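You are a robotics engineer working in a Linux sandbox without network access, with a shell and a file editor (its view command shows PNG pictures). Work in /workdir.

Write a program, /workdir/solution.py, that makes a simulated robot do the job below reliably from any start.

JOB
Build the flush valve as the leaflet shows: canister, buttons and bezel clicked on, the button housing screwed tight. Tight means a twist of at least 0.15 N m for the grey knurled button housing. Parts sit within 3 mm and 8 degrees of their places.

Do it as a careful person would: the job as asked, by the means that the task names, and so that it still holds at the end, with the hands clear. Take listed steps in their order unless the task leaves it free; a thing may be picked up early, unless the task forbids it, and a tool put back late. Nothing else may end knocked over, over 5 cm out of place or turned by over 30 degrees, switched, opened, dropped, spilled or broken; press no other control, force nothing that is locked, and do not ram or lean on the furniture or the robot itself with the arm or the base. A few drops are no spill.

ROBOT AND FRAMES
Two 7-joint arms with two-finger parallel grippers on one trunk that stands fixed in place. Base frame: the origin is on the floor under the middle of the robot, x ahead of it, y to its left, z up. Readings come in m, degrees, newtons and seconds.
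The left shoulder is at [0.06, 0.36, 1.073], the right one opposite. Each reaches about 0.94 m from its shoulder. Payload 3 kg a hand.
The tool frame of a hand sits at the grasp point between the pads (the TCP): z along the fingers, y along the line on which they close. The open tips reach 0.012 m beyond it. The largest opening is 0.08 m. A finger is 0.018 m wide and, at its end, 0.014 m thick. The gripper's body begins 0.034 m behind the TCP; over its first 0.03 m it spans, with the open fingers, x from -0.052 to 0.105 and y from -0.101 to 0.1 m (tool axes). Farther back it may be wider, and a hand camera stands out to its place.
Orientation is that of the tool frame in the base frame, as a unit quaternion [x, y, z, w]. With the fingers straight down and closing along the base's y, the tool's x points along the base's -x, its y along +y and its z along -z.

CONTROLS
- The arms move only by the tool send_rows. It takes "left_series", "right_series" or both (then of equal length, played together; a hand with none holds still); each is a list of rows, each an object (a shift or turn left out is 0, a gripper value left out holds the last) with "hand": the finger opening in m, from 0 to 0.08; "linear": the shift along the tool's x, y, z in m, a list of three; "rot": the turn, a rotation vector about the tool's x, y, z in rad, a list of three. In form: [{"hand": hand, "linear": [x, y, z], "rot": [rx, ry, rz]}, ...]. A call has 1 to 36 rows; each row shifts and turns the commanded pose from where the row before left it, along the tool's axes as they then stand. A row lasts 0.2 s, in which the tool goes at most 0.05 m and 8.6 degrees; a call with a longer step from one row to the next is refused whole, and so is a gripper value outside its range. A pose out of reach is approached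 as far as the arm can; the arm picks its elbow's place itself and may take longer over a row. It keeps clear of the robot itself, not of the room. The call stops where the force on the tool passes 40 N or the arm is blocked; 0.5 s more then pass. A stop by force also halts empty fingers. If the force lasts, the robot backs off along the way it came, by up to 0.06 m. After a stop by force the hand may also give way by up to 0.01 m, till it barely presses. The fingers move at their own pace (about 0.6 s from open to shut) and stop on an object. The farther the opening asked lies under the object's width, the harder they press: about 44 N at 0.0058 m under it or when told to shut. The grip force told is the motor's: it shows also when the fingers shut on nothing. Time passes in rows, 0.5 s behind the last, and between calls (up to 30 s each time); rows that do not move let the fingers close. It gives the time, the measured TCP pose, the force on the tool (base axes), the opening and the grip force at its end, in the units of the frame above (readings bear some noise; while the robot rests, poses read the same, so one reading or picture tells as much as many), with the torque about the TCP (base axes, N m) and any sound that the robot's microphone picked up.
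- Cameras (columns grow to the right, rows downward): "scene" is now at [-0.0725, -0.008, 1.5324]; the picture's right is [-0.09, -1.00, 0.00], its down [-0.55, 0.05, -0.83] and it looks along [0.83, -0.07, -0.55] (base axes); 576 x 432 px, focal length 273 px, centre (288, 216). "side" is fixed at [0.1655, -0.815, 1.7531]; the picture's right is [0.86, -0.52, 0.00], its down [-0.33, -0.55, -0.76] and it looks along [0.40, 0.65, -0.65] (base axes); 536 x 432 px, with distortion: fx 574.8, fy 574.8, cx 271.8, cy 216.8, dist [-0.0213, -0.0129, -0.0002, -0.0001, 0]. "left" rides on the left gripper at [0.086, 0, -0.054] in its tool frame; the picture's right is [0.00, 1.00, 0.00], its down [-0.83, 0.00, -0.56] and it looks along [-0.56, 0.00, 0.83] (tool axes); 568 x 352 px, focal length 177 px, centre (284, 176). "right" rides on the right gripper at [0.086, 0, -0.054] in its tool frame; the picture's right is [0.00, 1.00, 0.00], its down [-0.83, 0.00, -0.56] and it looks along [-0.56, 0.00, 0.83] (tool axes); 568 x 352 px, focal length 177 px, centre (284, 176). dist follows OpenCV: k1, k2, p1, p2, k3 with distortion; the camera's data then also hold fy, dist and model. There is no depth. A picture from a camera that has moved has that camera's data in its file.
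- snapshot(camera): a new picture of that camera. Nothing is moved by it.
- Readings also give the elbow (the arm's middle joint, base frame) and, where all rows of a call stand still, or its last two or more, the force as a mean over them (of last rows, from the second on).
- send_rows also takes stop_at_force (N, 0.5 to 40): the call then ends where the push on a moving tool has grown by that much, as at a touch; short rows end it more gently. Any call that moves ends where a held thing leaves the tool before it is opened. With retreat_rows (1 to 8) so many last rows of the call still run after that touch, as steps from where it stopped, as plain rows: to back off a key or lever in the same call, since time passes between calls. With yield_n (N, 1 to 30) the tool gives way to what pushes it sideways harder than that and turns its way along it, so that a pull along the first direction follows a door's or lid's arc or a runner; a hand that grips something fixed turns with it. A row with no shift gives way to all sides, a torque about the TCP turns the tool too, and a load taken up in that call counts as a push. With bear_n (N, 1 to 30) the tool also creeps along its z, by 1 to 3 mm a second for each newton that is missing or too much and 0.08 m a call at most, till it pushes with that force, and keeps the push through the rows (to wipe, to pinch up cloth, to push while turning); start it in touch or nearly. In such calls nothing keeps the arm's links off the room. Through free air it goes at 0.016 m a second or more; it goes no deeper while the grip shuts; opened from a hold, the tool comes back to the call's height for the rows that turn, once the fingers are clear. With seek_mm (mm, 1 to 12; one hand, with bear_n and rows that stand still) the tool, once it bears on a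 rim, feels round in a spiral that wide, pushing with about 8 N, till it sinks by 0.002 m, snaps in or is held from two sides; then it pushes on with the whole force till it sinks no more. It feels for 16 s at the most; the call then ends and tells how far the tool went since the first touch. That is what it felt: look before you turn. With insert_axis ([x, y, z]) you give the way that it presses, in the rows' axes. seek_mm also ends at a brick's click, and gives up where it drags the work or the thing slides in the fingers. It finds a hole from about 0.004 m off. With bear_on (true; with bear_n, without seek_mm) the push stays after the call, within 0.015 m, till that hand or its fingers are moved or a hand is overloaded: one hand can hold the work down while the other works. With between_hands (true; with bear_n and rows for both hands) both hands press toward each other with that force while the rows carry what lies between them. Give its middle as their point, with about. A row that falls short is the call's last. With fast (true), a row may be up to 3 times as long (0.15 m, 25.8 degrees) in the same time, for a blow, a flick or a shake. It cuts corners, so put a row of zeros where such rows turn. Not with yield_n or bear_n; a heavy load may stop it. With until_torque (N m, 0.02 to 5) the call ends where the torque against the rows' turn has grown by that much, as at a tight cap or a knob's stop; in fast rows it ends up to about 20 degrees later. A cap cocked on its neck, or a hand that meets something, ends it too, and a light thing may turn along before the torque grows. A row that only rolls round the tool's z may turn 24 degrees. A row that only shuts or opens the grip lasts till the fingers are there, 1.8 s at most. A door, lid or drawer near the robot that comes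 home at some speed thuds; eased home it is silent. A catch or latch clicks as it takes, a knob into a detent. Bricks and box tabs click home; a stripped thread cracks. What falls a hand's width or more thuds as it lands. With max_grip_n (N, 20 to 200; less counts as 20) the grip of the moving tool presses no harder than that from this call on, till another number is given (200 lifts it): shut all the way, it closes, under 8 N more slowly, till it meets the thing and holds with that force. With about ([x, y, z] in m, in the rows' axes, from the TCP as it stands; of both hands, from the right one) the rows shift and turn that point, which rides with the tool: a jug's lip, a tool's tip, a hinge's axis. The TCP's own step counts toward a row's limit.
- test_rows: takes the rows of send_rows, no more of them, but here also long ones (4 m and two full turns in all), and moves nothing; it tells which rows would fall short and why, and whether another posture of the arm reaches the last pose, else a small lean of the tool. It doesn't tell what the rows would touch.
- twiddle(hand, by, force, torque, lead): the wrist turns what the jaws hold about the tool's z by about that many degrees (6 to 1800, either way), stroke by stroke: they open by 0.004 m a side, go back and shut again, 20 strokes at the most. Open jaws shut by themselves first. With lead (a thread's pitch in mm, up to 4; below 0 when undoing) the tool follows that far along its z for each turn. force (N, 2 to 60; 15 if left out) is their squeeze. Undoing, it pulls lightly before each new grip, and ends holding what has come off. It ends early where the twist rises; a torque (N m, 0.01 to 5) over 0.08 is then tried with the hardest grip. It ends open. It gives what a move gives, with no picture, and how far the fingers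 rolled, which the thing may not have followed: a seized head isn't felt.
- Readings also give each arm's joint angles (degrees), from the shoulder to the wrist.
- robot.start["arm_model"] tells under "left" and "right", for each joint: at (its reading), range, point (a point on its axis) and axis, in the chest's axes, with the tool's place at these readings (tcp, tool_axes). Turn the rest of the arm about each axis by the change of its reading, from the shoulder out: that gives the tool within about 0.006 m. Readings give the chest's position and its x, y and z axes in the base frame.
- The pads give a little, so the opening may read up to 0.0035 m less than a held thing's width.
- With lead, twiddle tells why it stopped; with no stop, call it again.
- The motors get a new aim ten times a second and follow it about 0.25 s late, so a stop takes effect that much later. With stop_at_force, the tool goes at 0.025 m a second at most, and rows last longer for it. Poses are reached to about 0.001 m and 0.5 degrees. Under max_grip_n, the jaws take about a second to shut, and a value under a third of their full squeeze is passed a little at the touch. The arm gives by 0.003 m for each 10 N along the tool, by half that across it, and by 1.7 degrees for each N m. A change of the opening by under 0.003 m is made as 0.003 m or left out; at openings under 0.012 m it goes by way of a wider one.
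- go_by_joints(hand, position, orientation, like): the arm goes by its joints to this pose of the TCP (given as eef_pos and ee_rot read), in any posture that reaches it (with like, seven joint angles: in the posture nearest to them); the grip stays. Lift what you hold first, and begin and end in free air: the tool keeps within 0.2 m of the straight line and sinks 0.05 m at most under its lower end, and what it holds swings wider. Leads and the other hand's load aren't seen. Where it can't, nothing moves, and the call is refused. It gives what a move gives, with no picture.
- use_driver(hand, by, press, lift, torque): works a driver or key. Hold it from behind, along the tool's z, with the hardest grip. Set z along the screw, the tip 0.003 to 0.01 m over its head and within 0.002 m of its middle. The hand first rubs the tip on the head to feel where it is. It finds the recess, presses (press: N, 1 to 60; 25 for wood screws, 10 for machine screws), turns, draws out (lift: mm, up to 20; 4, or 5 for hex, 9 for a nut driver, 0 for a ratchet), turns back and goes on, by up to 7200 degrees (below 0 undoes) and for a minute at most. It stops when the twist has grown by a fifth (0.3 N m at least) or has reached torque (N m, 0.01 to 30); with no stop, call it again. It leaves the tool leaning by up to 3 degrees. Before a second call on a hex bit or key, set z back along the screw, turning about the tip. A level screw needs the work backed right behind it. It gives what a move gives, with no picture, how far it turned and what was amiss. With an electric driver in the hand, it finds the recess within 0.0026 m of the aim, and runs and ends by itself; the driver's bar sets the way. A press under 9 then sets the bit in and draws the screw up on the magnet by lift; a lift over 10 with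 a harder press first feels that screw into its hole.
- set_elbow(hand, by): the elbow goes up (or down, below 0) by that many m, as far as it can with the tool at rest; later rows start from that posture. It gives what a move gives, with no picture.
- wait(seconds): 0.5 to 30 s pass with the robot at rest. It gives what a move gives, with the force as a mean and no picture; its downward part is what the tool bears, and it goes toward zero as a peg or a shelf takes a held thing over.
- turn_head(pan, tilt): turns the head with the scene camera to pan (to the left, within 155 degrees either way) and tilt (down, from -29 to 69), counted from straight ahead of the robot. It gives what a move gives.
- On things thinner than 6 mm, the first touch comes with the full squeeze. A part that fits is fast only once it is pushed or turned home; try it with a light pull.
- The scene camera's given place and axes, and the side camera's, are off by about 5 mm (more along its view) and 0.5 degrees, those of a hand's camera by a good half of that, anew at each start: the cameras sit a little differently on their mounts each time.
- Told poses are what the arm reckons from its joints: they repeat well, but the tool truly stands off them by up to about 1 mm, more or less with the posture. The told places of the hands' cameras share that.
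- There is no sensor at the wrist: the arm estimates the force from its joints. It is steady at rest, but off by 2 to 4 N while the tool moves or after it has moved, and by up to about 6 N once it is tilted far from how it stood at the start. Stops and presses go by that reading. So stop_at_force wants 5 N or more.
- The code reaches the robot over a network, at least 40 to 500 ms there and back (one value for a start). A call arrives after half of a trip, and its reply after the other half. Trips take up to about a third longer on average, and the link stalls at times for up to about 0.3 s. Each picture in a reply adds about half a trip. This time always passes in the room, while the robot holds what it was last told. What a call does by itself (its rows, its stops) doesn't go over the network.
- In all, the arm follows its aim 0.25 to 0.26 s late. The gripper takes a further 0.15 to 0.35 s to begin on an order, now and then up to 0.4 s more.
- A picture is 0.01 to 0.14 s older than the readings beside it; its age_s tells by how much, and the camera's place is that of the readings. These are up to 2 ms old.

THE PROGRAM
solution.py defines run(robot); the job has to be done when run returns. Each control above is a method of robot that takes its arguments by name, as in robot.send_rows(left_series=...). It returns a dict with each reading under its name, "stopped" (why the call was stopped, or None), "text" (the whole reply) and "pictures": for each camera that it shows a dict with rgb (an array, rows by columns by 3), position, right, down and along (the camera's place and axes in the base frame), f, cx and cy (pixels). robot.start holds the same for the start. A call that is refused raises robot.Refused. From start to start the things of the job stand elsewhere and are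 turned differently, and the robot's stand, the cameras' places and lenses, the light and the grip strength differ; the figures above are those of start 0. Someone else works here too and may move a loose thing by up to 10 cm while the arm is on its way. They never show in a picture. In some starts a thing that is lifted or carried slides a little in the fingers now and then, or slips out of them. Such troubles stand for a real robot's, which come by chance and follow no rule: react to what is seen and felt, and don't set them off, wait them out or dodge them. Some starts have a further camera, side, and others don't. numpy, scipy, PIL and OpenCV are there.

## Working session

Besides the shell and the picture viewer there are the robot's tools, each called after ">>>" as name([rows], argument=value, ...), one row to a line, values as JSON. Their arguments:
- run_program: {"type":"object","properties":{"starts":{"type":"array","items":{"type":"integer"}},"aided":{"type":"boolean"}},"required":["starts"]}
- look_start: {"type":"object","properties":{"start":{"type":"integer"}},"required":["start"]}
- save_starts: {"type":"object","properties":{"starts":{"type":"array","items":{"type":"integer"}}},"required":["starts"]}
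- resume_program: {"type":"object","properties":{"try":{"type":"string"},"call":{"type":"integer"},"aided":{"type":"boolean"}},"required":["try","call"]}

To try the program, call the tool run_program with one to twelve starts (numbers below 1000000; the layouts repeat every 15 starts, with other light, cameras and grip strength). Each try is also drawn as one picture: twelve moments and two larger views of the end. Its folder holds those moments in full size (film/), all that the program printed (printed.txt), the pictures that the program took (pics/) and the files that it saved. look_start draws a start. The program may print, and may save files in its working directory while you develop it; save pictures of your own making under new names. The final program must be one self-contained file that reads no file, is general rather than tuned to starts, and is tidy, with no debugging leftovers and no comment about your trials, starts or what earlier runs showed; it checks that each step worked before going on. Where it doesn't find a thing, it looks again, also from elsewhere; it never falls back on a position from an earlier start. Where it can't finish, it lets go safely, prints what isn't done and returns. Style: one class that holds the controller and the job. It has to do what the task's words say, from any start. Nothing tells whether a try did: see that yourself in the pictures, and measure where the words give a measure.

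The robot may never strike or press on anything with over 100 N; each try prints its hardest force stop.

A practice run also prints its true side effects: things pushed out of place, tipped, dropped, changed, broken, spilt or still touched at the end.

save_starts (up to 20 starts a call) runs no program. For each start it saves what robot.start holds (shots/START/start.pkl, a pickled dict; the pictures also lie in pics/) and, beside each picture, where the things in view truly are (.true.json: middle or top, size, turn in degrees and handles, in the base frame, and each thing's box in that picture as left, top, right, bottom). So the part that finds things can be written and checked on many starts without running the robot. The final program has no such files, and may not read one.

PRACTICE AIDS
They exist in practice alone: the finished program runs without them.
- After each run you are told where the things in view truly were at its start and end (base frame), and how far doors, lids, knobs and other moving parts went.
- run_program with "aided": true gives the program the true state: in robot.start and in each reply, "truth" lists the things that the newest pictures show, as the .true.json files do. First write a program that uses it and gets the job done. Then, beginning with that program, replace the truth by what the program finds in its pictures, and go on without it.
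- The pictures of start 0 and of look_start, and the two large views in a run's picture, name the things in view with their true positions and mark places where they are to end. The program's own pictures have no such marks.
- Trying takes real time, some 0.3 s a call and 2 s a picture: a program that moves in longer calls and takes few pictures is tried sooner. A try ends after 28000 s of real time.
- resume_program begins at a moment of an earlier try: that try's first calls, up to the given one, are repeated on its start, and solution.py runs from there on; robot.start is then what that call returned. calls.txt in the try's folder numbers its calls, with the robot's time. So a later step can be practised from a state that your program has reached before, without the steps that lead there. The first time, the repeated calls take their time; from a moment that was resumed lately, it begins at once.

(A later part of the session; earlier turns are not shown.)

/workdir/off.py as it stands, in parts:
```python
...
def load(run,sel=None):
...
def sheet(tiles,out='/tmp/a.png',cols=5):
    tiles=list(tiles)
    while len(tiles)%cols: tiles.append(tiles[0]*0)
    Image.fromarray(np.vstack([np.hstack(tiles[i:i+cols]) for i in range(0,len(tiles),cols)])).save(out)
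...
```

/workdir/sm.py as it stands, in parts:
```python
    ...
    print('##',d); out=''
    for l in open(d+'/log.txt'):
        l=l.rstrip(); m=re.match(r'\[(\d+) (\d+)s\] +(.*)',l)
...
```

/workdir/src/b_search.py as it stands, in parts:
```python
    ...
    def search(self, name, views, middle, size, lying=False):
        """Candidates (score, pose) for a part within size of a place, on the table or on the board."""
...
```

```bash
cd /workdir && ls runs | tr '\n' ' '; for d in runs/01[3-9]* runs/020*; do [ -f $d/log.txt ] && grep -H "note moved\|slipped\|not where\|has been moved" $d/log.txt | awk '{ if ($0 ~ /moved/ && $0 ~ /\[ *-?[01]\. +-?[01]\. +-[0-9]+\.\]/) next; print }' | cut -c1-150 | head -6; done 2>/dev/null | sed 's/runs\///; s/\/log.txt//' | head -90
```

```text
002_start6 003_start3 004_start1 005_start4 006_start16 006_start27 006_start41 006_start7 007_start13 008_start13 009_start13 010_start13 011_start13 012_start13 013_start13 014_start13 015_start13 016_start105 016_start107 016_start111 016_start114 017_start105 017_start111 017_start114 017_start118 019_start120 019_start121 019_start122 019_start123 019_start124 019_start125 019_start126 019_start127 019_start128 019_start129 020_start132 020_start133 020_start134 020_start136 020_start139 020_start140 019_start120:[329 566s] note moved green rod [ 2. -4.  0.] yaw -49
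019_start124:[115 237s] note moved float [ 54. -58.   0.] yaw 0
019_start124:[120 241s] note the float is not where it was
019_start124:[384 694s] note the seat is not where it was
019_start124:    raise Trouble(f'the {name} is not where it was')
019_start124:<run_path>.Trouble: the seat is not where it was
019_start125:[79 175s] note the seat is not where it was
019_start125:    raise Trouble(f'the {name} is not where it was')
019_start125:<run_path>.Trouble: the seat is not where it was
019_start126:[464 736s] note moved bezel [  7. -68.   0.] yaw -3
020_start132:[82 195s] note moved tube [ 31.  83. -99.] yaw 29
020_start132:[95 232s] note moved float [1. 7. 0.] yaw 0
020_start132:[96 232s] note moved float [ 6. 51.  0.] yaw 3
020_start132:[97 234s] note moved float [ 4. 28.  0.] yaw -1
020_start132:[138 321s] note the float is not where it was
020_start132:[171 387s] note moved float [  2.   0. -44.] yaw -1
020_start133:[95 200s] note moved tube [ 20.  42. -67.] yaw 24
020_start133:[95 200s] note moved float [-16. -19.   0.] yaw 31
020_start133:[315 597s] note moved housing [  5. -17. -71.] yaw 84
020_start134:[50 125s] note the seat has been moved
020_start134:[127 238s] note moved tube [ 92. 102. -99.] yaw -11
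020_start134:[275 507s] note moved canister [   1.   20. -121.] yaw -2
020_start134:[376 670s] note moved housing [-136. -125. -472.] yaw -10
020_start134:[377 671s] note moved housing [ 252.    2. -331.] yaw 12
020_start136:[50 127s] note the washer is not where it was
020_start136:[73 165s] note the washer slipped out of the fingers
020_start136:[117 250s] note moved blue rod [1. 4. 0.] yaw -1
020_start136:[117 250s] note moved board [1. 4. 0.] yaw -1
020_start136:[138 290s] note moved washer [-3. 41.  0.] yaw 23
020_start136:[138 290s] note moved pipe [-1. 31.  0.] yaw -2
020_start139:[80 178s] note moved tube [  17.  -93. -100.] yaw 39
020_start139:[112 245s] note the tube is not where it was
020_start139:[133 294s] note the tube has been moved
020_start139:[138 301s] note the tube is not where it was
020_start139:[151 328s] note the tube is not where it was
020_start139:[164 355s] note the tube is not where it was
020_start140:[122 274s] note moved float [ 54.  63. -59.] yaw 169
020_start140:[289 692s] note the float is not where it was
```

```bash
cd /workdir && awk '/let fall/{f=1} f&&/candidate|truth|note/{print} /===== float/{exit}' runs/020_start133/log.txt | cut -c1-150; echo; awk '/let fall/{f=1} f&&/candidate|truth|note/{print} /===== float/{exit}' runs/020_start134/log.txt | cut -c1-150 | awk '!/candidate 0.0/'
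```

```text
[95 200s] note the tube was let fall
[104 218s]    candidate 0.11 0.29 -> 0.10 [741.6 211.3 740. ] yaw 0.0 tilt 0.0
[104 218s]    candidate 0.16 0.29 -> 0.11 [739.3 193.5 763.1] yaw 54.0 tilt 96.6
[104 218s]    candidate 0.16 0.24 -> 0.09 [800.  277.1 763.1] yaw -126.0 tilt 96.6
[104 218s]    candidate 0.13 0.29 -> 0.11 [744.2 193.9 763.1] yaw 84.0 tilt 96.6
[104 218s]    candidate 0.13 0.20 -> 0.07 [755.  296.7 763.1] yaw -96.0 tilt 96.6
[104 218s]    candidate 0.12 0.22 -> 0.08 [747.6 346.9 763.1] yaw -90.0 tilt 96.6
[104 218s]    candidate 0.12 0.18 -> 0.06 [747.6 243.6 763.1] yaw 90.0 tilt 96.6
[104 218s]    candidate 0.11 0.21 -> 0.07 [747.6 231.6 763.1] yaw 90.0 tilt 96.6
[104 218s]    candidate 0.11 0.26 -> 0.09 [747.6 334.9 763.1] yaw -90.0 tilt 96.6
[104 218s]    candidate 0.17 0.34 -> 0.14 [714.6  21.2 782. ] yaw -61.1 tilt 0.0
[104 218s]    candidate 0.17 0.19 -> 0.08 [714.6  21.2 788. ] yaw -61.1 tilt 0.0
[104 218s]    candidate 0.17 0.20 -> 0.08 [714.6  21.2 794. ] yaw -61.1 tilt 0.0
[125 266s]    candidate 0.11 0.26 -> 0.09 [740. 208. 740.] yaw 0.0 tilt 0.0
[125 266s]    candidate 0.10 0.23 -> 0.07 [750. 216. 740.] yaw 0.0 tilt 0.0
[125 266s]    candidate 0.22 0.31 -> 0.15 [729.3 206.2 763.1] yaw 30.0 tilt 96.6
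[125 266s]    candidate 0.22 0.31 -> 0.15 [818.7 257.8 763.1] yaw -150.0 tilt 96.6
[125 266s]    candidate 0.18 0.20 -> 0.08 [858.7 281.8 763.1] yaw -150.0 tilt 96.6
[125 266s]    candidate 0.18 0.21 -> 0.09 [769.3 230.2 763.1] yaw 30.0 tilt 96.6
[125 266s]    candidate 0.13 0.29 -> 0.10 [732.6 271.4 763.1] yaw -6.0 tilt 96.6
[125 266s]    candidate 0.13 0.28 -> 0.10 [835.4 260.6 763.1] yaw 174.0 tilt 96.6
[125 266s]    candidate 0.10 0.24 -> 0.08 [746.  234.3 763.1] yaw 90.0 tilt 96.6
[125 266s]    candidate 0.10 0.31 -> 0.10 [746.  337.7 763.1] yaw -90.0 tilt 96.6
[125 266s]    candidate 0.19 0.44 -> 0.19 [714.6  21.2 782. ] yaw -61.1 tilt 0.0
[125 266s]    candidate 0.19 0.28 -> 0.12 [714.6  21.2 794. ] yaw -61.1 tilt 0.0
[125 266s]    candidate 0.19 0.24 -> 0.11 [714.6  21.2 788. ] yaw -61.1 tilt 0.0
[146 310s]    candidate 0.13 0.38 -> 0.14 [ 747.  -184.8  763.1] yaw -66.0 tilt 96.6
[146 310s]    candidate 0.13 0.38 -> 0.14 [ 789.  -279.2  763.1] yaw 114.0 tilt 96.6
[146 310s]    candidate 0.11 0.38 -> 0.13 [ 835.  -369.2  763.1] yaw 114.0 tilt 96.6
[146 310s]    candidate 0.11 0.39 -> 0.13 [ 793.  -274.8  763.1] yaw -66.0 tilt 96.6
[146 310s]    candidate 0.15 0.34 -> 0.13 [714.6  21.2 788. ] yaw -61.1 tilt 0.0
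[146 310s]    candidate 0.15 0.33 -> 0.13 [714.6  21.2 794. ] yaw -61.1 tilt 0.0
[146 310s]    candidate 0.14 0.52 -> 0.19 [714.6  21.2 782. ] yaw -61.1 tilt 0.0
[146 310s] note the tube is not to be found
[154 327s]    candidate 0.11 0.30 -> 0.10 [741.6 211.3 740. ] yaw 0.0 tilt 0.0
[154 327s]    candidate 0.16 0.30 -> 0.12 [739.3 193.5 763.1] yaw 54.0 tilt 96.6
[154 327s]    candidate 0.16 0.25 -> 0.10 [800.  277.1 763.1] yaw -126.0 tilt 96.6
[154 327s]    candidate 0.14 0.30 -> 0.11 [744.2 193.9 763.1] yaw 84.0 tilt 96.6
[154 327s]    candidate 0.14 0.23 -> 0.08 [755.  296.7 763.1] yaw -96.0 tilt 96.6
[154 327s]    candidate 0.11 0.25 -> 0.08 [736.3 262.7 763.1] yaw -6.0 tilt 96.6
[154 327s]    candidate 0.11 0.24 -> 0.08 [839.  251.9 763.1] yaw 174.0 tilt 96.6
[154 327s]    candidate 0.11 0.20 -> 0.06 [747.6 231.6 763.1] yaw 90.0 tilt 96.6
[154 327s]    candidate 0.11 0.27 -> 0.09 [747.6 334.9 763.1] yaw -90.0 tilt 96.6
[154 327s]    candidate 0.17 0.33 -> 0.14 [714.6  21.2 782. ] yaw -61.1 tilt 0.0
[154 327s]    candidate 0.17 0.19 -> 0.08 [714.6  21.2 788. ] yaw -61.1 tilt 0.0
[154 327s]    candidate 0.17 0.18 -> 0.07 [714.6  21.2 794. ] yaw -61.1 tilt 0.0
[175 375s]    candidate 0.10 0.28 -> 0.09 [740. 208. 740.] yaw 0.0 tilt 0.0
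[175 375s]    candidate 0.22 0.29 -> 0.14 [729.3 206.2 763.1] yaw 30.0 tilt 96.6
[175 375s]    candidate 0.22 0.28 -> 0.13 [818.7 257.8 763.1] yaw -150.0 tilt 96.6
[175 375s]    candidate 0.17 0.18 -> 0.07 [858.7 281.8 763.1] yaw -150.0 tilt 96.6
[175 375s]    candidate 0.17 0.21 -> 0.09 [769.3 230.2 763.1] yaw 30.0 tilt 96.6
[175 375s]    candidate 0.13 0.23 -> 0.08 [733.  166.8 763.1] yaw 66.0 tilt 96.6
[175 375s]    candidate 0.13 0.19 -> 0.07 [775.  261.2 763.1] yaw -114.0 tilt 96.6
[175 375s]    candidate 0.12 0.31 -> 0.11 [732.6 271.4 763.1] yaw -6.0 tilt 96.6
[175 375s]    candidate 0.12 0.23 -> 0.08 [835.4 260.6 763.1] yaw 174.0 tilt 96.6
[175 375s]    candidate 0.20 0.48 -> 0.21 [714.6  21.2 782. ] yaw -61.1 tilt 0.0
[175 375s]    candidate 0.20 0.28 -> 0.12 [714.6  21.2 788. ] yaw -61.1 tilt 0.0
[175 375s]    candidate 0.20 0.28 -> 0.13 [714.6  21.2 794. ] yaw -61.1 tilt 0.0
[175 375s] truth tube [767. 241. 790.] yaw -68.0 tilt 50.0;
[175 375s] note found tube [714.3  22.9 782. ] yaw -61.1 tilt 0.0

[127 238s] note the tube was let fall
[136 254s]    candidate 0.22 0.34 -> 0.16 [973.9 177.2 763.1] yaw 156.0 tilt 96.6
[136 254s]    candidate 0.22 0.29 -> 0.13 [879.5 219.2 763.1] yaw -24.0 tilt 96.6
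[136 254s]    candidate 0.16 0.26 -> 0.10 [970.1 168.8 763.1] yaw 174.0 tilt 96.6
[136 254s]    candidate 0.16 0.24 -> 0.09 [867.3 179.6 763.1] yaw -6.0 tilt 96.6
[136 254s]    candidate 0.12 0.18 -> 0.06 [1015.9  159.2  763.1] yaw 156.0 tilt 96.6
[136 254s]    candidate 0.12 0.25 -> 0.09 [921.5 201.2 763.1] yaw -24.0 tilt 96.6
[136 254s]    candidate 0.10 0.31 -> 0.10 [848.3 238.  763.1] yaw -54.0 tilt 96.6
[136 254s]    candidate 0.10 0.27 -> 0.09 [909.1 154.4 763.1] yaw 126.0 tilt 96.6
[136 254s]    candidate 0.17 0.36 -> 0.15 [750.4  -7.5 782. ] yaw -98.6 tilt 0.0
[136 254s]    candidate 0.16 0.26 -> 0.11 [750.4  -7.5 788. ] yaw -98.6 tilt 0.0
[136 254s]    candidate 0.16 0.29 -> 0.12 [750.4  -7.5 794. ] yaw -98.6 tilt 0.0
[157 301s]    candidate 0.12 0.28 -> 0.09 [888. 212. 740.] yaw 0.0 tilt 0.0
[157 301s]    candidate 0.23 0.25 -> 0.12 [973.2 177.  763.1] yaw 156.0 tilt 96.6
[157 301s]    candidate 0.23 0.32 -> 0.15 [878.8 219.  763.1] yaw -24.0 tilt 96.6
[157 301s]    candidate 0.17 0.21 -> 0.09 [973.7 184.  763.1] yaw 180.0 tilt 96.6
[157 301s]    candidate 0.17 0.19 -> 0.08 [870.3 184.  763.1] yaw -0.0 tilt 96.6
[157 301s]    candidate 0.13 0.23 -> 0.08 [851.5 190.7 763.1] yaw -12.0 tilt 96.6
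[157 301s]    candidate 0.13 0.27 -> 0.10 [952.5 169.3 763.1] yaw 168.0 tilt 96.6
[157 301s]    candidate 0.17 0.25 -> 0.10 [750.4  -7.5 788. ] yaw -98.6 tilt 0.0
[157 301s]    candidate 0.17 0.44 -> 0.18 [750.4  -7.5 782. ] yaw -98.6 tilt 0.0
[157 301s]    candidate 0.17 0.28 -> 0.12 [750.4  -7.5 794. ] yaw -98.6 tilt 0.0
[178 343s]    candidate 0.13 0.29 -> 0.11 [ 767.3 -167.5  763.1] yaw -78.0 tilt 96.6
[178 343s]    candidate 0.13 0.28 -> 0.10 [ 788.7 -268.5  763.1] yaw 102.0 tilt 96.6
[178 343s]    candidate 0.12 0.26 -> 0.09 [ 812.7 -366.5  763.1] yaw 102.0 tilt 96.6
[178 343s]    candidate 0.12 0.24 -> 0.08 [ 791.3 -265.5  763.1] yaw -78.0 tilt 96.6
[178 343s]    candidate 0.10 0.27 -> 0.09 [ 945.5 -295.3  763.1] yaw -12.0 tilt 96.6
[178 343s]    candidate 0.10 0.26 -> 0.08 [1046.5 -316.7  763.1] yaw 168.0 tilt 96.6
[178 343s]    candidate 0.13 0.28 -> 0.10 [750.4  -7.5 794. ] yaw -98.6 tilt 0.0
[178 343s]    candidate 0.13 0.23 -> 0.08 [750.4  -7.5 788. ] yaw -98.6 tilt 0.0
[178 343s]    candidate 0.12 0.35 -> 0.12 [750.4  -7.5 782. ] yaw -98.6 tilt 0.0
[178 343s] note the tube is not to be found
[186 360s]    candidate 0.21 0.26 -> 0.12 [973.9 177.2 763.1] yaw 156.0 tilt 96.6
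[186 360s]    candidate 0.21 0.35 -> 0.16 [879.5 219.2 763.1] yaw -24.0 tilt 96.6
[186 360s]    candidate 0.15 0.27 -> 0.10 [970.1 168.8 763.1] yaw 174.0 tilt 96.6
[186 360s]    candidate 0.15 0.23 -> 0.09 [867.3 179.6 763.1] yaw -6.0 tilt 96.6
[186 360s]    candidate 0.12 0.21 -> 0.07 [1013.9  161.2  763.1] yaw 156.0 tilt 96.6
[186 360s]    candidate 0.12 0.18 -> 0.06 [919.5 203.2 763.1] yaw -24.0 tilt 96.6
[186 360s]    candidate 0.10 0.19 -> 0.06 [829.5 199.2 763.1] yaw -24.0 tilt 96.6
[186 360s]    candidate 0.10 0.21 -> 0.07 [923.9 157.2 763.1] yaw 156.0 tilt 96.6
[186 360s]    candidate 0.17 0.34 -> 0.14 [750.4  -7.5 782. ] yaw -98.6 tilt 0.0
[186 360s]    candidate 0.16 0.27 -> 0.11 [750.4  -7.5 788. ] yaw -98.6 tilt 0.0
[186 360s]    candidate 0.16 0.28 -> 0.11 [750.4  -7.5 794. ] yaw -98.6 tilt 0.0
[207 407s]    candidate 0.11 0.28 -> 0.09 [888. 212. 740.] yaw 0.0 tilt 0.0
[207 407s]    candidate 0.23 0.24 -> 0.11 [973.2 177.  763.1] yaw 156.0 tilt 96.6
[207 407s]    candidate 0.23 0.35 -> 0.17 [878.8 219.  763.1] yaw -24.0 tilt 96.6
[207 407s]    candidate 0.16 0.25 -> 0.10 [973.7 184.  763.1] yaw 180.0 tilt 96.6
[207 407s]    candidate 0.16 0.19 -> 0.08 [870.3 184.  763.1] yaw -0.0 tilt 96.6
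[207 407s]    candidate 0.14 0.23 -> 0.09 [970.5 163.3 763.1] yaw 168.0 tilt 96.6
[207 407s]    candidate 0.14 0.26 -> 0.10 [869.5 184.7 763.1] yaw -12.0 tilt 96.6
[207 407s]    candidate 0.13 0.26 -> 0.09 [851.5 188.7 763.1] yaw -12.0 tilt 96.6
[207 407s]    candidate 0.13 0.23 -> 0.08 [952.5 167.3 763.1] yaw 168.0 tilt 96.6
[207 407s]    candidate 0.16 0.25 -> 0.10 [750.4  -7.5 788. ] yaw -98.6 tilt 0.0
[207 407s]    candidate 0.16 0.50 -> 0.20 [750.4  -7.5 782. ] yaw -98.6 tilt 0.0
[207 407s]    candidate 0.16 0.26 -> 0.10 [750.4  -7.5 794. ] yaw -98.6 tilt 0.0
[207 407s] truth tube [918. 200. 757.] yaw 88.0 tilt 97.0;
[207 407s] note found tube [749.5  -7.2 782. ] yaw -98.6 tilt 0.0
```

```bash
cd /workdir && python -c "
exec(open('off.py').read())
T=[]
for r,ns in (('020_start133',(98,100,102,104)),('020_start134',(130,132,134,136))):
    V,tr=load(r,lambda i,n:n in ns); T+=[v.rgb for v in V.values()]; print(list(V))
sheet(T[:3]+T[4:7],cols=3)
"
```

```text
[98, 100, 102, 104]
[130, 132, 134, 136]
```

View /tmp/a.png

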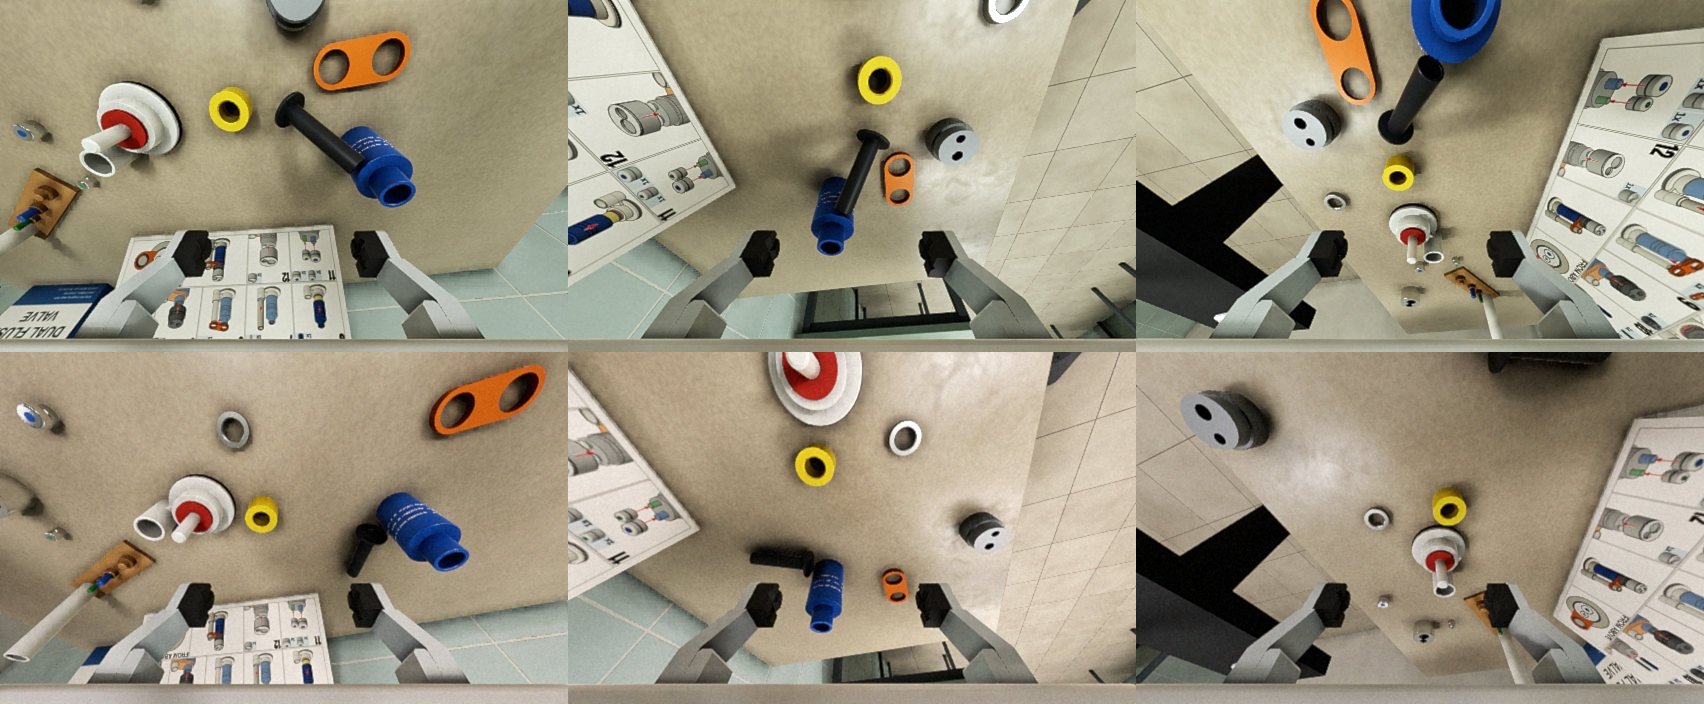

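```bash
cd /workdir && cat > /tmp/t3.py <<'EOF'
import pickle,re
for r,ns in (('020_start132',range(91,112)),('020_start140',list(range(140,150))+list(range(196,203)))):
    D=pickle.load(open('runs/'+r+'/trace.pkl','rb'))
    print(r)
    for n,c,kw,t,_ in D['trace']:
        if n in ns and c=='send_rows':
            g=lambda k:(re.search(k+r': (.*)',t) or [0,''])[1]
            print(n,kw,g('left_eef_pos'),g('left_joint angles'),g('left_elbow'),[l for l in t.split('\n') if 'short' in l or 'reach' in l or 'limit' in l])
import pickle
m=pickle.load(open('shots/0/start.pkl','rb'))['arm_model']['left']
for j in m['joints'] if 'joints' in m else m.items(): print(j)
EOF
python /tmp/t3.py | cut -c1-330; cat kin.py | head -50
```

```text
020_start132
92 {'left_series': 32} [0.7777, 0.1109, 0.871] [16.5, 74.3, 13.4, 26.7, -16.1, 92.5, -39.9] [0.3669, 0.2491, 1.0811] ['left hand out of reach, approached as far as the arm can: row 18 (row 18: the arm is stretched; short by 0.002 m and 3.0 degrees)']
93 {'left_series': 3} [0.7757, 0.1117, 0.9144] [18.4, 69.4, 5.9, 28.8, -8.8, 94.6, -41.4] [0.3649, 0.2499, 1.108] []
94 {'left_series': 15} [0.7757, 0.1115, 0.9142] [18.4, 69.4, 5.9, 28.8, -8.9, 94.6, -41.4] [0.3649, 0.2499, 1.107] ['left hand out of reach, approached as far as the arm can: row 1 (row 1: the arm is stretched; short by 0.008 m and 8.0 degrees)']
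95 {'left_series': 15} [0.7658, 0.1951, 0.8164] [10.0, 54.9, -2.2, 71.6, 25.7, 63.7, 30.2] [0.362, 0.3099, 1.187] []
97 {'left_series': 4} [0.793, 0.1597, 0.8141] [11.4, 63.8, -1.6, 55.8, 24.5, 69.2, 35.2] [0.3741, 0.2989, 1.139] []
99 {'left_series': 1} [0.7963, 0.1621, 0.8063] [11.1, 66.0, -1.5, 52.8, 24.0, 70.2, 34.4] [0.3771, 0.3001, 1.1261] []
100 {'left_series': 9, 'stop_at_force': 12} [0.7956, 0.1624, 0.7656] [10.9, 71.0, -1.1, 49.7, 24.0, 68.4, 33.9] [0.3801, 0.3001, 1.0981] []
101 {'left_series': 3} [0.7954, 0.1624, 0.7617] [11.1, 71.5, -1.3, 49.2, 23.7, 68.3, 34.2] [0.38, 0.2991, 1.0951] []
102 {'left_series': 6} [0.7962, 0.1619, 0.761] [10.9, 72.5, -1.1, 47.5, 23.6, 69.5, 34.1] [0.3808, 0.3, 1.089] []
103 {'left_series': 3} [0.7962, 0.1619, 0.7611] [10.9, 72.5, -1.1, 47.4, 23.6, 69.5, 34.1] [0.3808, 0.3, 1.089] []
104 {'left_series': 4} [0.796, 0.1619, 0.801] [10.9, 67.1, -1.2, 51.4, 23.5, 70.8, 34.6] [0.378, 0.2999, 1.1201] []
105 {'left_series': 17} [0.7338, 0.0693, 0.9007] [85.5, 74.1, -69.4, 105.5, 163.9, 36.4, -99.8] [0.161, 0.055, 1.1321] ['left hand out of reach, approached as far as the arm can: row 15 (row 15: joint 5 at its end (1 is at the shoulder); short by 0.011 m and 7.0 degrees)']
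106 {'left_series': 34} [0.5902, -0.095, 0.7662] [98.1, 82.3, -65.1, 95.6, 83.6, 42.2, -205.0] [0.0891, 0.0352, 1.0812] []
107 {'left_series': 6, 'stop_at_force': 7} [0.5903, -0.0949, 0.7613] [97.8, 82.5, -64.6, 95.2, 83.5, 41.7, -204.9] [0.0907, 0.0347, 1.0791] []
108 {'left_series': 3} [0.5903, -0.0949, 0.7613] [97.8, 82.5, -64.6, 95.3, 83.6, 41.7, -204.9] [0.0907, 0.0347, 1.0791] []
109 {'left_series': 5} [0.5903, -0.0952, 0.796] [99.0, 79.1, -66.6, 97.5, 80.7, 43.3, -204.8] [0.085, 0.0358, 1.0999] []
110 {'left_series': 4} [0.5905, -0.0949, 0.9158] [103.6, 72.2, -77.4, 101.1, 73.3, 52.3, -203.8] [0.066, 0.0431, 1.153] []
111 {'left_series': 5} [0.5476, -0.1215, 0.824] [81.3, 47.4, -31.8, 107.7, 64.6, 7.5, -209.1] [0.145, 0.0899, 1.2349] []
020_start140
140 {'left_series': 3} [0.7958, 0.2343, 0.762] [-0.7, 56.2, 12.8, 83.9, -32.3, 30.7, -132.7] [0.368, 0.3459, 1.1819] []
141 {'left_series': 7} [0.7951, 0.2334, 0.7629] [-0.7, 56.1, 12.8, 84.0, -32.3, 30.7, -132.6] [0.3671, 0.345, 1.1829] []
142 {'left_series': 6} [0.7951, 0.2335, 0.7628] [-0.7, 56.1, 12.9, 84.1, -32.3, 30.7, -132.6] [0.367, 0.3459, 1.183] []
143 {'left_series': 3} [0.7949, 0.2339, 0.7628] [-1.0, 56.1, 13.1, 84.2, -32.2, 30.4, -132.8] [0.367, 0.3468, 1.183] []
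144 {'left_series': 4} [0.7952, 0.234, 0.8024] [-2.1, 51.4, 14.7, 86.5, -31.3, 33.0, -133.7] [0.3569, 0.3501, 1.2081] []
145 {'left_series': 24} [0.7479, 0.069, 0.9308] [67.7, 47.9, -49.6, 102.8, 163.6, 32.7, -132.8] [0.2209, 0.134, 1.2451] ['left hand out of reach, approached as far as the arm can: row 22 (row 22: joint 5 at its end (1 is at the shoulder); short by 0.01 m and 7.0 degrees)']
146 {'left_series': 30} [0.5879, 0.0381, 0.7679] [78.8, 52.9, -43.0, 113.1, 52.3, 24.8, -161.8] [0.1709, 0.0879, 1.2159] []
147 {'left_series': 6, 'stop_at_force': 7} [0.5875, 0.0377, 0.7635] [78.4, 53.2, -42.4, 112.9, 52.4, 24.4, -161.8] [0.1728, 0.088, 1.214] []
148 {'left_series': 3} [0.5876, 0.0377, 0.7636] [78.4, 53.2, -42.4, 112.9, 52.4, 24.3, -161.8] [0.1728, 0.088, 1.214] []
149 {'left_series': 6} [0.5875, 0.0378, 0.8137] [82.6, 48.0, -48.1, 115.7, 47.9, 28.0, -159.6] [0.1559, 0.0982, 1.2432] []
196 {'left_series': 7} [0.726, 0.0284, 0.8455] [53.3, 47.9, -29.7, 99.5, 164.0, 34.5, -146.2] [0.262, 0.1579, 1.2321] ['left hand out of reach, approached as far as the arm can: row 1 (row 1: joint 5 at its end (1 is at the shoulder); short by 0.004 m and 2.0 degrees)']
197 {'left_series': 8, 'stop_at_force': 8} [0.7255, 0.0298, 0.8434] [50.9, 47.2, -27.2, 99.5, 163.7, 34.4, -147.4] [0.2667, 0.1649, 1.234] []
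198 {'left_series': 4} [0.7255, 0.0299, 0.8445] [51.0, 47.0, -27.2, 99.6, 163.6, 34.4, -147.4] [0.266, 0.1648, 1.2349] ['left hand out of reach, approached as far as the arm can: row 1 (row 1: joint 5 at its end (1 is at the shoulder); short by 0.003 m and 1.0 degrees)']
199 {'left_series': 30} [0.5903, 0.0393, 0.777] [52.1, 41.0, -16.5, 124.4, 16.2, -9.5, -120.6] [0.2421, 0.164, 1.2601] []
200 {'left_series': 6, 'stop_at_force': 7} [0.5907, 0.039, 0.7711] [51.1, 41.8, -15.5, 124.0, 15.6, -10.2, -120.7] [0.2471, 0.164, 1.256] []
201 {'left_series': 3} [0.5906, 0.0392, 0.7711] [51.2, 41.7, -15.6, 124.0, 15.6, -10.1, -120.7] [0.2459, 0.1641, 1.2557] []
202 {'left_series': 6} [0.5899, 0.0386, 0.8135] [54.8, 35.7, -19.6, 126.7, 15.0, -6.2, -120.4] [0.2249, 0.1739, 1.2838] []
('at', [-1.57, -9.1, -0.84, 134.44, -0.2, 54.69, -2.32])
('range', [[-164.0, 164.0], [-99.0, 99.0], [-164.0, 164.0], [6.0, 174.0], [-164.0, 164.0], [-33.0, 179.0], [-209.0, 119.0]])
('point', [[0.06, 0.36, 0.0], [0.06, 0.36, 0.0], [0.01, 0.3586, 0.312], [0.0914, 0.3621, 0.3251], [0.4521, 0.3768, 0.1703], [0.4521, 0.3768, 0.1703], [0.54, 0.3804, 0.0632]])
('axis', [[0.0, 0.0, -1.0], [-0.0273, 0.9996, 0.0], [0.1581, 0.0043, -0.9874], [-0.0418, 0.9991, -0.0023], [-0.8151, -0.0328, 0.5784], [-0.0397, 0.9992, 0.0006], [0.0005, -0.0006, 1.0]])
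('slides', [False, False, False, False, False, False, False])
('tcp', [0.5399, 0.3804, -0.0368])
('tool_axes', [[-1.0, 0.0007, 0.0005], [0.0007, 1.0, 0.0006], [-0.0005, 0.0006, -1.0]])
import numpy as np, pickle
from scipy.spatial.transform import Rotation as Rot
from scipy.optimize import least_squares
class Arm:
    def __init__(s,m,chest):
        s.at=np.radians(m['at']); s.rng=np.radians(m['range']); s.pt=np.array(m['point'])+chest; s.ax=np.array(m['axis']); s.ax/=np.linalg.norm(s.ax,axis=1)[:,None]
        s.tcp=np.array(m['tcp'])+chest; s.R=Rot.from_matrix(np.array(m['tool_axes']).T).as_matrix()
    def fk(s,q):
        R=np.eye(3);t=np.zeros(3)
        for i in range(7):
            Ri=Rot.from_rotvec(s.ax[i]*(q[i]-s.at[i])).as_matrix()
            t=t+R@(s.pt[i]-Ri@s.pt[i]); R=R@Ri
        return R@s.tcp+t,R@s.R
    def ik(s,p,R,q0):
        def f(q):
            pp,RR=s.fk(q)
            return np.r_[(pp-p)*1000,Rot.from_matrix(RR@R.T).as_rotvec()*500,0.05*(q-q0)]
        r=least_squares(f,np.clip(q0,s.rng[:,0]+1e-3,s.rng[:,1]-1e-3),bounds=(s.rng[:,0],s.rng[:,1]))
        return r.x,np.linalg.norm(r.fun[:6])
if __name__=='__main__':
    from base import down
    st=pickle.load(open('shots/0/start.pkl','rb'))
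    A=Arm(st['arm_model']['left'],np.array(st['chest position']))
    P=A.pt
    print(np.linalg.norm(P[3]-P[0]),np.linalg.norm(P[4]-P[3]))
    for e in (6,15,20,25,27,30,35,40,50,60):
        q=A.at.copy(); q[3]=np.radians(e)
        Ri=Rot.from_rotvec(A.ax[3]*(q[3]-A.at[3])).as_matrix()
        print(e,np.linalg.norm(P[3]+Ri@(P[4]-P[3])-P[0]))
    L=pickle.load(open('runs/002_start6/log.pkl','rb'))
    for l in L: print(l['st']['right_joint angles'])
    print(L[0]['st']['truth'][:2])
    for z in (0.75,0.8,0.85,0.9,0.95,1.0):
        row=[]
        for pitch in (0,10,20,30,45,60,80):
            th=np.radians(pitch)
            wx=-0.207*np.sin(th)-0.088*np.cos(th); wz=z+0.207*np.cos(th)-0.088*np.sin(th)-1.073
            row.append(np.sqrt(0.712**2-wz**2)-wx)
        print(z,np.round(row,3))
```

```bash
cd /workdir && awk '/housing was let fall/{f=1} f&&/candidate|truth|note/{print} /no arm/{if(f)exit}' runs/020_start133/log.txt | cut -c1-150 | awk '!/candidate 0.0/' | head -40; echo; awk '/let fall/{f=1} f&&/candidate|truth|note|=====/{print; n++} n>34{exit}' runs/020_start139/log.txt | cut -c1-150 | awk '!/candidate 0.0/'
python -c "
exec(open('off.py').read())
T=[]
for r,ns in (('020_start133',range(316,325)),('020_start139',range(81,90))):
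    V,tr=load(r,lambda i,n:n in ns); T+=[v.rgb for v in V.values()][:3]; print(list(V))
sheet(T,cols=3)
"
```

```text
[315 597s] note the housing was let fall
[324 614s]    candidate 0.16 0.37 -> 0.15 [662.4 236.  740. ] yaw -100.0 tilt 0.0
[324 614s]    candidate 0.15 0.40 -> 0.15 [644.4 232.  740. ] yaw -100.0 tilt 0.0
[324 614s]    candidate 0.14 0.34 -> 0.13 [640.4 248.  740. ] yaw 150.0 tilt 0.0
[324 614s]    candidate 0.15 0.22 -> 0.08 [700.3 115.9 767.4] yaw -84.0 tilt 90.0
[324 614s]    candidate 0.15 0.25 -> 0.10 [704.5  76.1 767.4] yaw 96.0 tilt 90.0
[324 614s]    candidate 0.15 0.21 -> 0.08 [720.5 115.9 767.4] yaw -96.0 tilt 90.0
[324 614s]    candidate 0.15 0.22 -> 0.08 [716.3  76.1 767.4] yaw 84.0 tilt 90.0
[324 614s]    candidate 0.13 0.34 -> 0.12 [644.5 237.9 767.4] yaw 6.0 tilt 90.0
[324 614s]    candidate 0.13 0.33 -> 0.12 [684.3 242.1 767.4] yaw -174.0 tilt 90.0
[324 614s]    candidate 0.13 0.38 -> 0.14 [621.4 225.8 767.4] yaw 18.0 tilt 90.0
[324 614s]    candidate 0.13 0.39 -> 0.14 [659.4 238.2 767.4] yaw -162.0 tilt 90.0
[324 614s]    candidate 0.39 0.23 -> 0.14 [714.2  22.3 882.2] yaw -32.0 tilt 0.0
[324 614s]    candidate 0.37 0.26 -> 0.16 [714.2  22.3 876.7] yaw -32.0 tilt 0.0
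[324 614s]    candidate 0.35 0.21 -> 0.12 [714.2  22.3 887.7] yaw -32.0 tilt 0.0
[345 662s]    candidate 0.16 0.45 -> 0.18 [644. 232. 740.] yaw -100.0 tilt 0.0
[345 662s]    candidate 0.16 0.36 -> 0.14 [664. 238. 740.] yaw 100.0 tilt 0.0
[345 662s]    candidate 0.15 0.27 -> 0.10 [968. 222. 740.] yaw 100.0 tilt 0.0
[345 662s]    candidate 0.15 0.29 -> 0.11 [964. 198. 740.] yaw -130.0 tilt 0.0
[345 662s]    candidate 0.17 0.33 -> 0.14 [985.9 218.1 767.4] yaw -174.0 tilt 90.0
[345 662s]    candidate 0.17 0.29 -> 0.12 [946.1 213.9 767.4] yaw 6.0 tilt 90.0
[345 662s]    candidate 0.17 0.31 -> 0.13 [980.  164.  767.4] yaw 90.0 tilt 90.0
[345 662s]    candidate 0.17 0.35 -> 0.14 [980.  204.  767.4] yaw -90.0 tilt 90.0
[345 662s]    candidate 0.16 0.44 -> 0.18 [980.1 185.9 767.4] yaw -96.0 tilt 90.0
[345 662s]    candidate 0.16 0.34 -> 0.14 [975.9 146.1 767.4] yaw 84.0 tilt 90.0
[345 662s]    candidate 0.16 0.32 -> 0.13 [975.9 135.9 767.4] yaw 174.0 tilt 90.0
[345 662s]    candidate 0.16 0.31 -> 0.12 [936.1 140.1 767.4] yaw -6.0 tilt 90.0
[345 662s]    candidate 0.39 0.21 -> 0.13 [714.2  22.3 887.7] yaw -32.0 tilt 0.0
[345 662s]    candidate 0.38 0.19 -> 0.12 [714.2  22.3 882.2] yaw -32.0 tilt 0.0
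[345 662s]    candidate 0.36 0.21 -> 0.13 [714.2  22.3 876.7] yaw -32.0 tilt 0.0
[366 706s]    candidate 0.21 0.55 -> 0.25 [958. -86. 740.] yaw -110.0 tilt 0.0
[366 706s]    candidate 0.20 0.34 -> 0.15 [ 960. -134.  740.] yaw -40.0 tilt 0.0
[366 706s]    candidate 0.19 0.44 -> 0.19 [ 958. -122.  740.] yaw 50.0 tilt 0.0
[366 706s]    candidate 0.18 0.34 -> 0.14 [824.  42. 740.] yaw 170.0 tilt 0.0
[366 706s]    candidate 0.18 0.30 -> 0.13 [ 941.9 -138.1  767.4] yaw 174.0 tilt 90.0
[366 706s]    candidate 0.18 0.37 -> 0.16 [ 902.1 -133.9  767.4] yaw -6.0 tilt 90.0
[366 706s]    candidate 0.16 0.41 -> 0.16 [949.6 -84.2 767.4] yaw 168.0 tilt 90.0
[366 706s]    candidate 0.16 0.38 -> 0.15 [910.4 -75.8 767.4] yaw -12.0 tilt 90.0
[366 706s]    candidate 0.14 0.43 -> 0.16 [ 946.  -102.   767.4] yaw 180.0 tilt 90.0
[366 706s]    candidate 0.14 0.34 -> 0.13 [ 906.  -102.   767.4] yaw -0.0 tilt 90.0

[80 178s] note the tube was let fall
[89 196s]    candidate 0.37 0.34 -> 0.21 [807.2  31.9 763.1] yaw -102.0 tilt 96.6
[89 196s]    candidate 0.37 0.34 -> 0.21 [785.7 -69.1 763.1] yaw 78.0 tilt 96.6
[89 196s]    candidate 0.35 0.27 -> 0.16 [783.7 -81.1 763.1] yaw 78.0 tilt 96.6
[89 196s]    candidate 0.35 0.28 -> 0.17 [805.2  19.9 763.1] yaw -102.0 tilt 96.6
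[89 196s]    candidate 0.21 0.25 -> 0.12 [ 783.  -118.   763.1] yaw 84.0 tilt 96.6
[89 196s]    candidate 0.21 0.23 -> 0.10 [793.8 -15.2 763.1] yaw -96.0 tilt 96.6
[89 196s]    candidate 0.11 0.24 -> 0.08 [885.7 105.9 763.1] yaw -78.0 tilt 96.6
[89 196s]    candidate 0.11 0.23 -> 0.08 [907.2   4.9 763.1] yaw 102.0 tilt 96.6
[89 196s]    candidate 0.16 0.28 -> 0.11 [723.7   0.9 782. ] yaw -101.9 tilt 0.0
[89 196s]    candidate 0.15 0.22 -> 0.08 [723.7   0.9 788. ] yaw -101.9 tilt 0.0
[89 196s]    candidate 0.14 0.18 -> 0.07 [723.7   0.9 794. ] yaw -101.9 tilt 0.0
[89 196s] truth tube [794. -24. 757.] yaw 152.0 tilt 97.0;
[89 196s] note found tube [784.8 -70.3 763.1] yaw 78.1 tilt 96.6
[89 196s] ===== tube right pitch 22 22 rolls -54 -133 drop 0 to table
[99 218s] note the fingers did not shut on the tube
[108 236s]    candidate 0.33 0.33 -> 0.19 [784.8 -79.2 763.1] yaw 72.0 tilt 96.6
[108 236s]    candidate 0.33 0.29 -> 0.17 [816.7  19.1 763.1] yaw -108.0 tilt 96.6
[108 236s]    candidate 0.32 0.39 -> 0.22 [815.5  30.5 763.1] yaw -102.0 tilt 96.6
[108 236s]    candidate 0.32 0.29 -> 0.17 [794.  -70.6 763.1] yaw 78.0 tilt 96.6
[108 236s]    candidate 0.27 0.37 -> 0.19 [766.  -74.6 763.1] yaw 78.0 tilt 96.6
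[108 236s]    candidate 0.27 0.35 -> 0.18 [787.5  26.5 763.1] yaw -102.0 tilt 96.6
[108 236s]    candidate 0.11 0.28 -> 0.09 [ 810.8 -136.4  763.1] yaw -90.0 tilt 96.6
[108 236s]    candidate 0.11 0.30 -> 0.10 [ 810.8 -239.7  763.1] yaw 90.0 tilt 96.6
[108 236s]    candidate 0.18 0.23 -> 0.10 [723.7   0.9 794. ] yaw -101.9 tilt 0.0
[108 236s]    candidate 0.18 0.29 -> 0.12 [723.7   0.9 788. ] yaw -101.9 tilt 0.0
[108 236s]    candidate 0.16 0.39 -> 0.16 [723.7   0.9 782. ] yaw -101.9 tilt 0.0
[108 236s] truth tube [794. -23. 757.] yaw 148.0 tilt 97.0;
[108 236s] note found tube [815.4  29.6 763.1] yaw -102.7 tilt 96.6
[108 236s] ===== tube right pitch 27 72 rolls -57 -180 drop 0 
[112 245s] note the tube is not where it was
[121 263s]    candidate 0.33 0.30 -> 0.17 [791.3 -81.3 763.1] yaw 78.0 tilt 96.6
[121 263s]    candidate 0.33 0.33 -> 0.19 [812.8  19.8 763.1] yaw -102.0 tilt 96.6
[121 263s]    candidate 0.31 0.39 -> 0.22 [814.8  29.8 763.1] yaw -102.0 tilt 96.6
[121 263s]    candidate 0.31 0.29 -> 0.16 [793.3 -71.3 763.1] yaw 78.0 tilt 96.6
[318, 320, 322, 324]
[83, 85, 87, 89]
```

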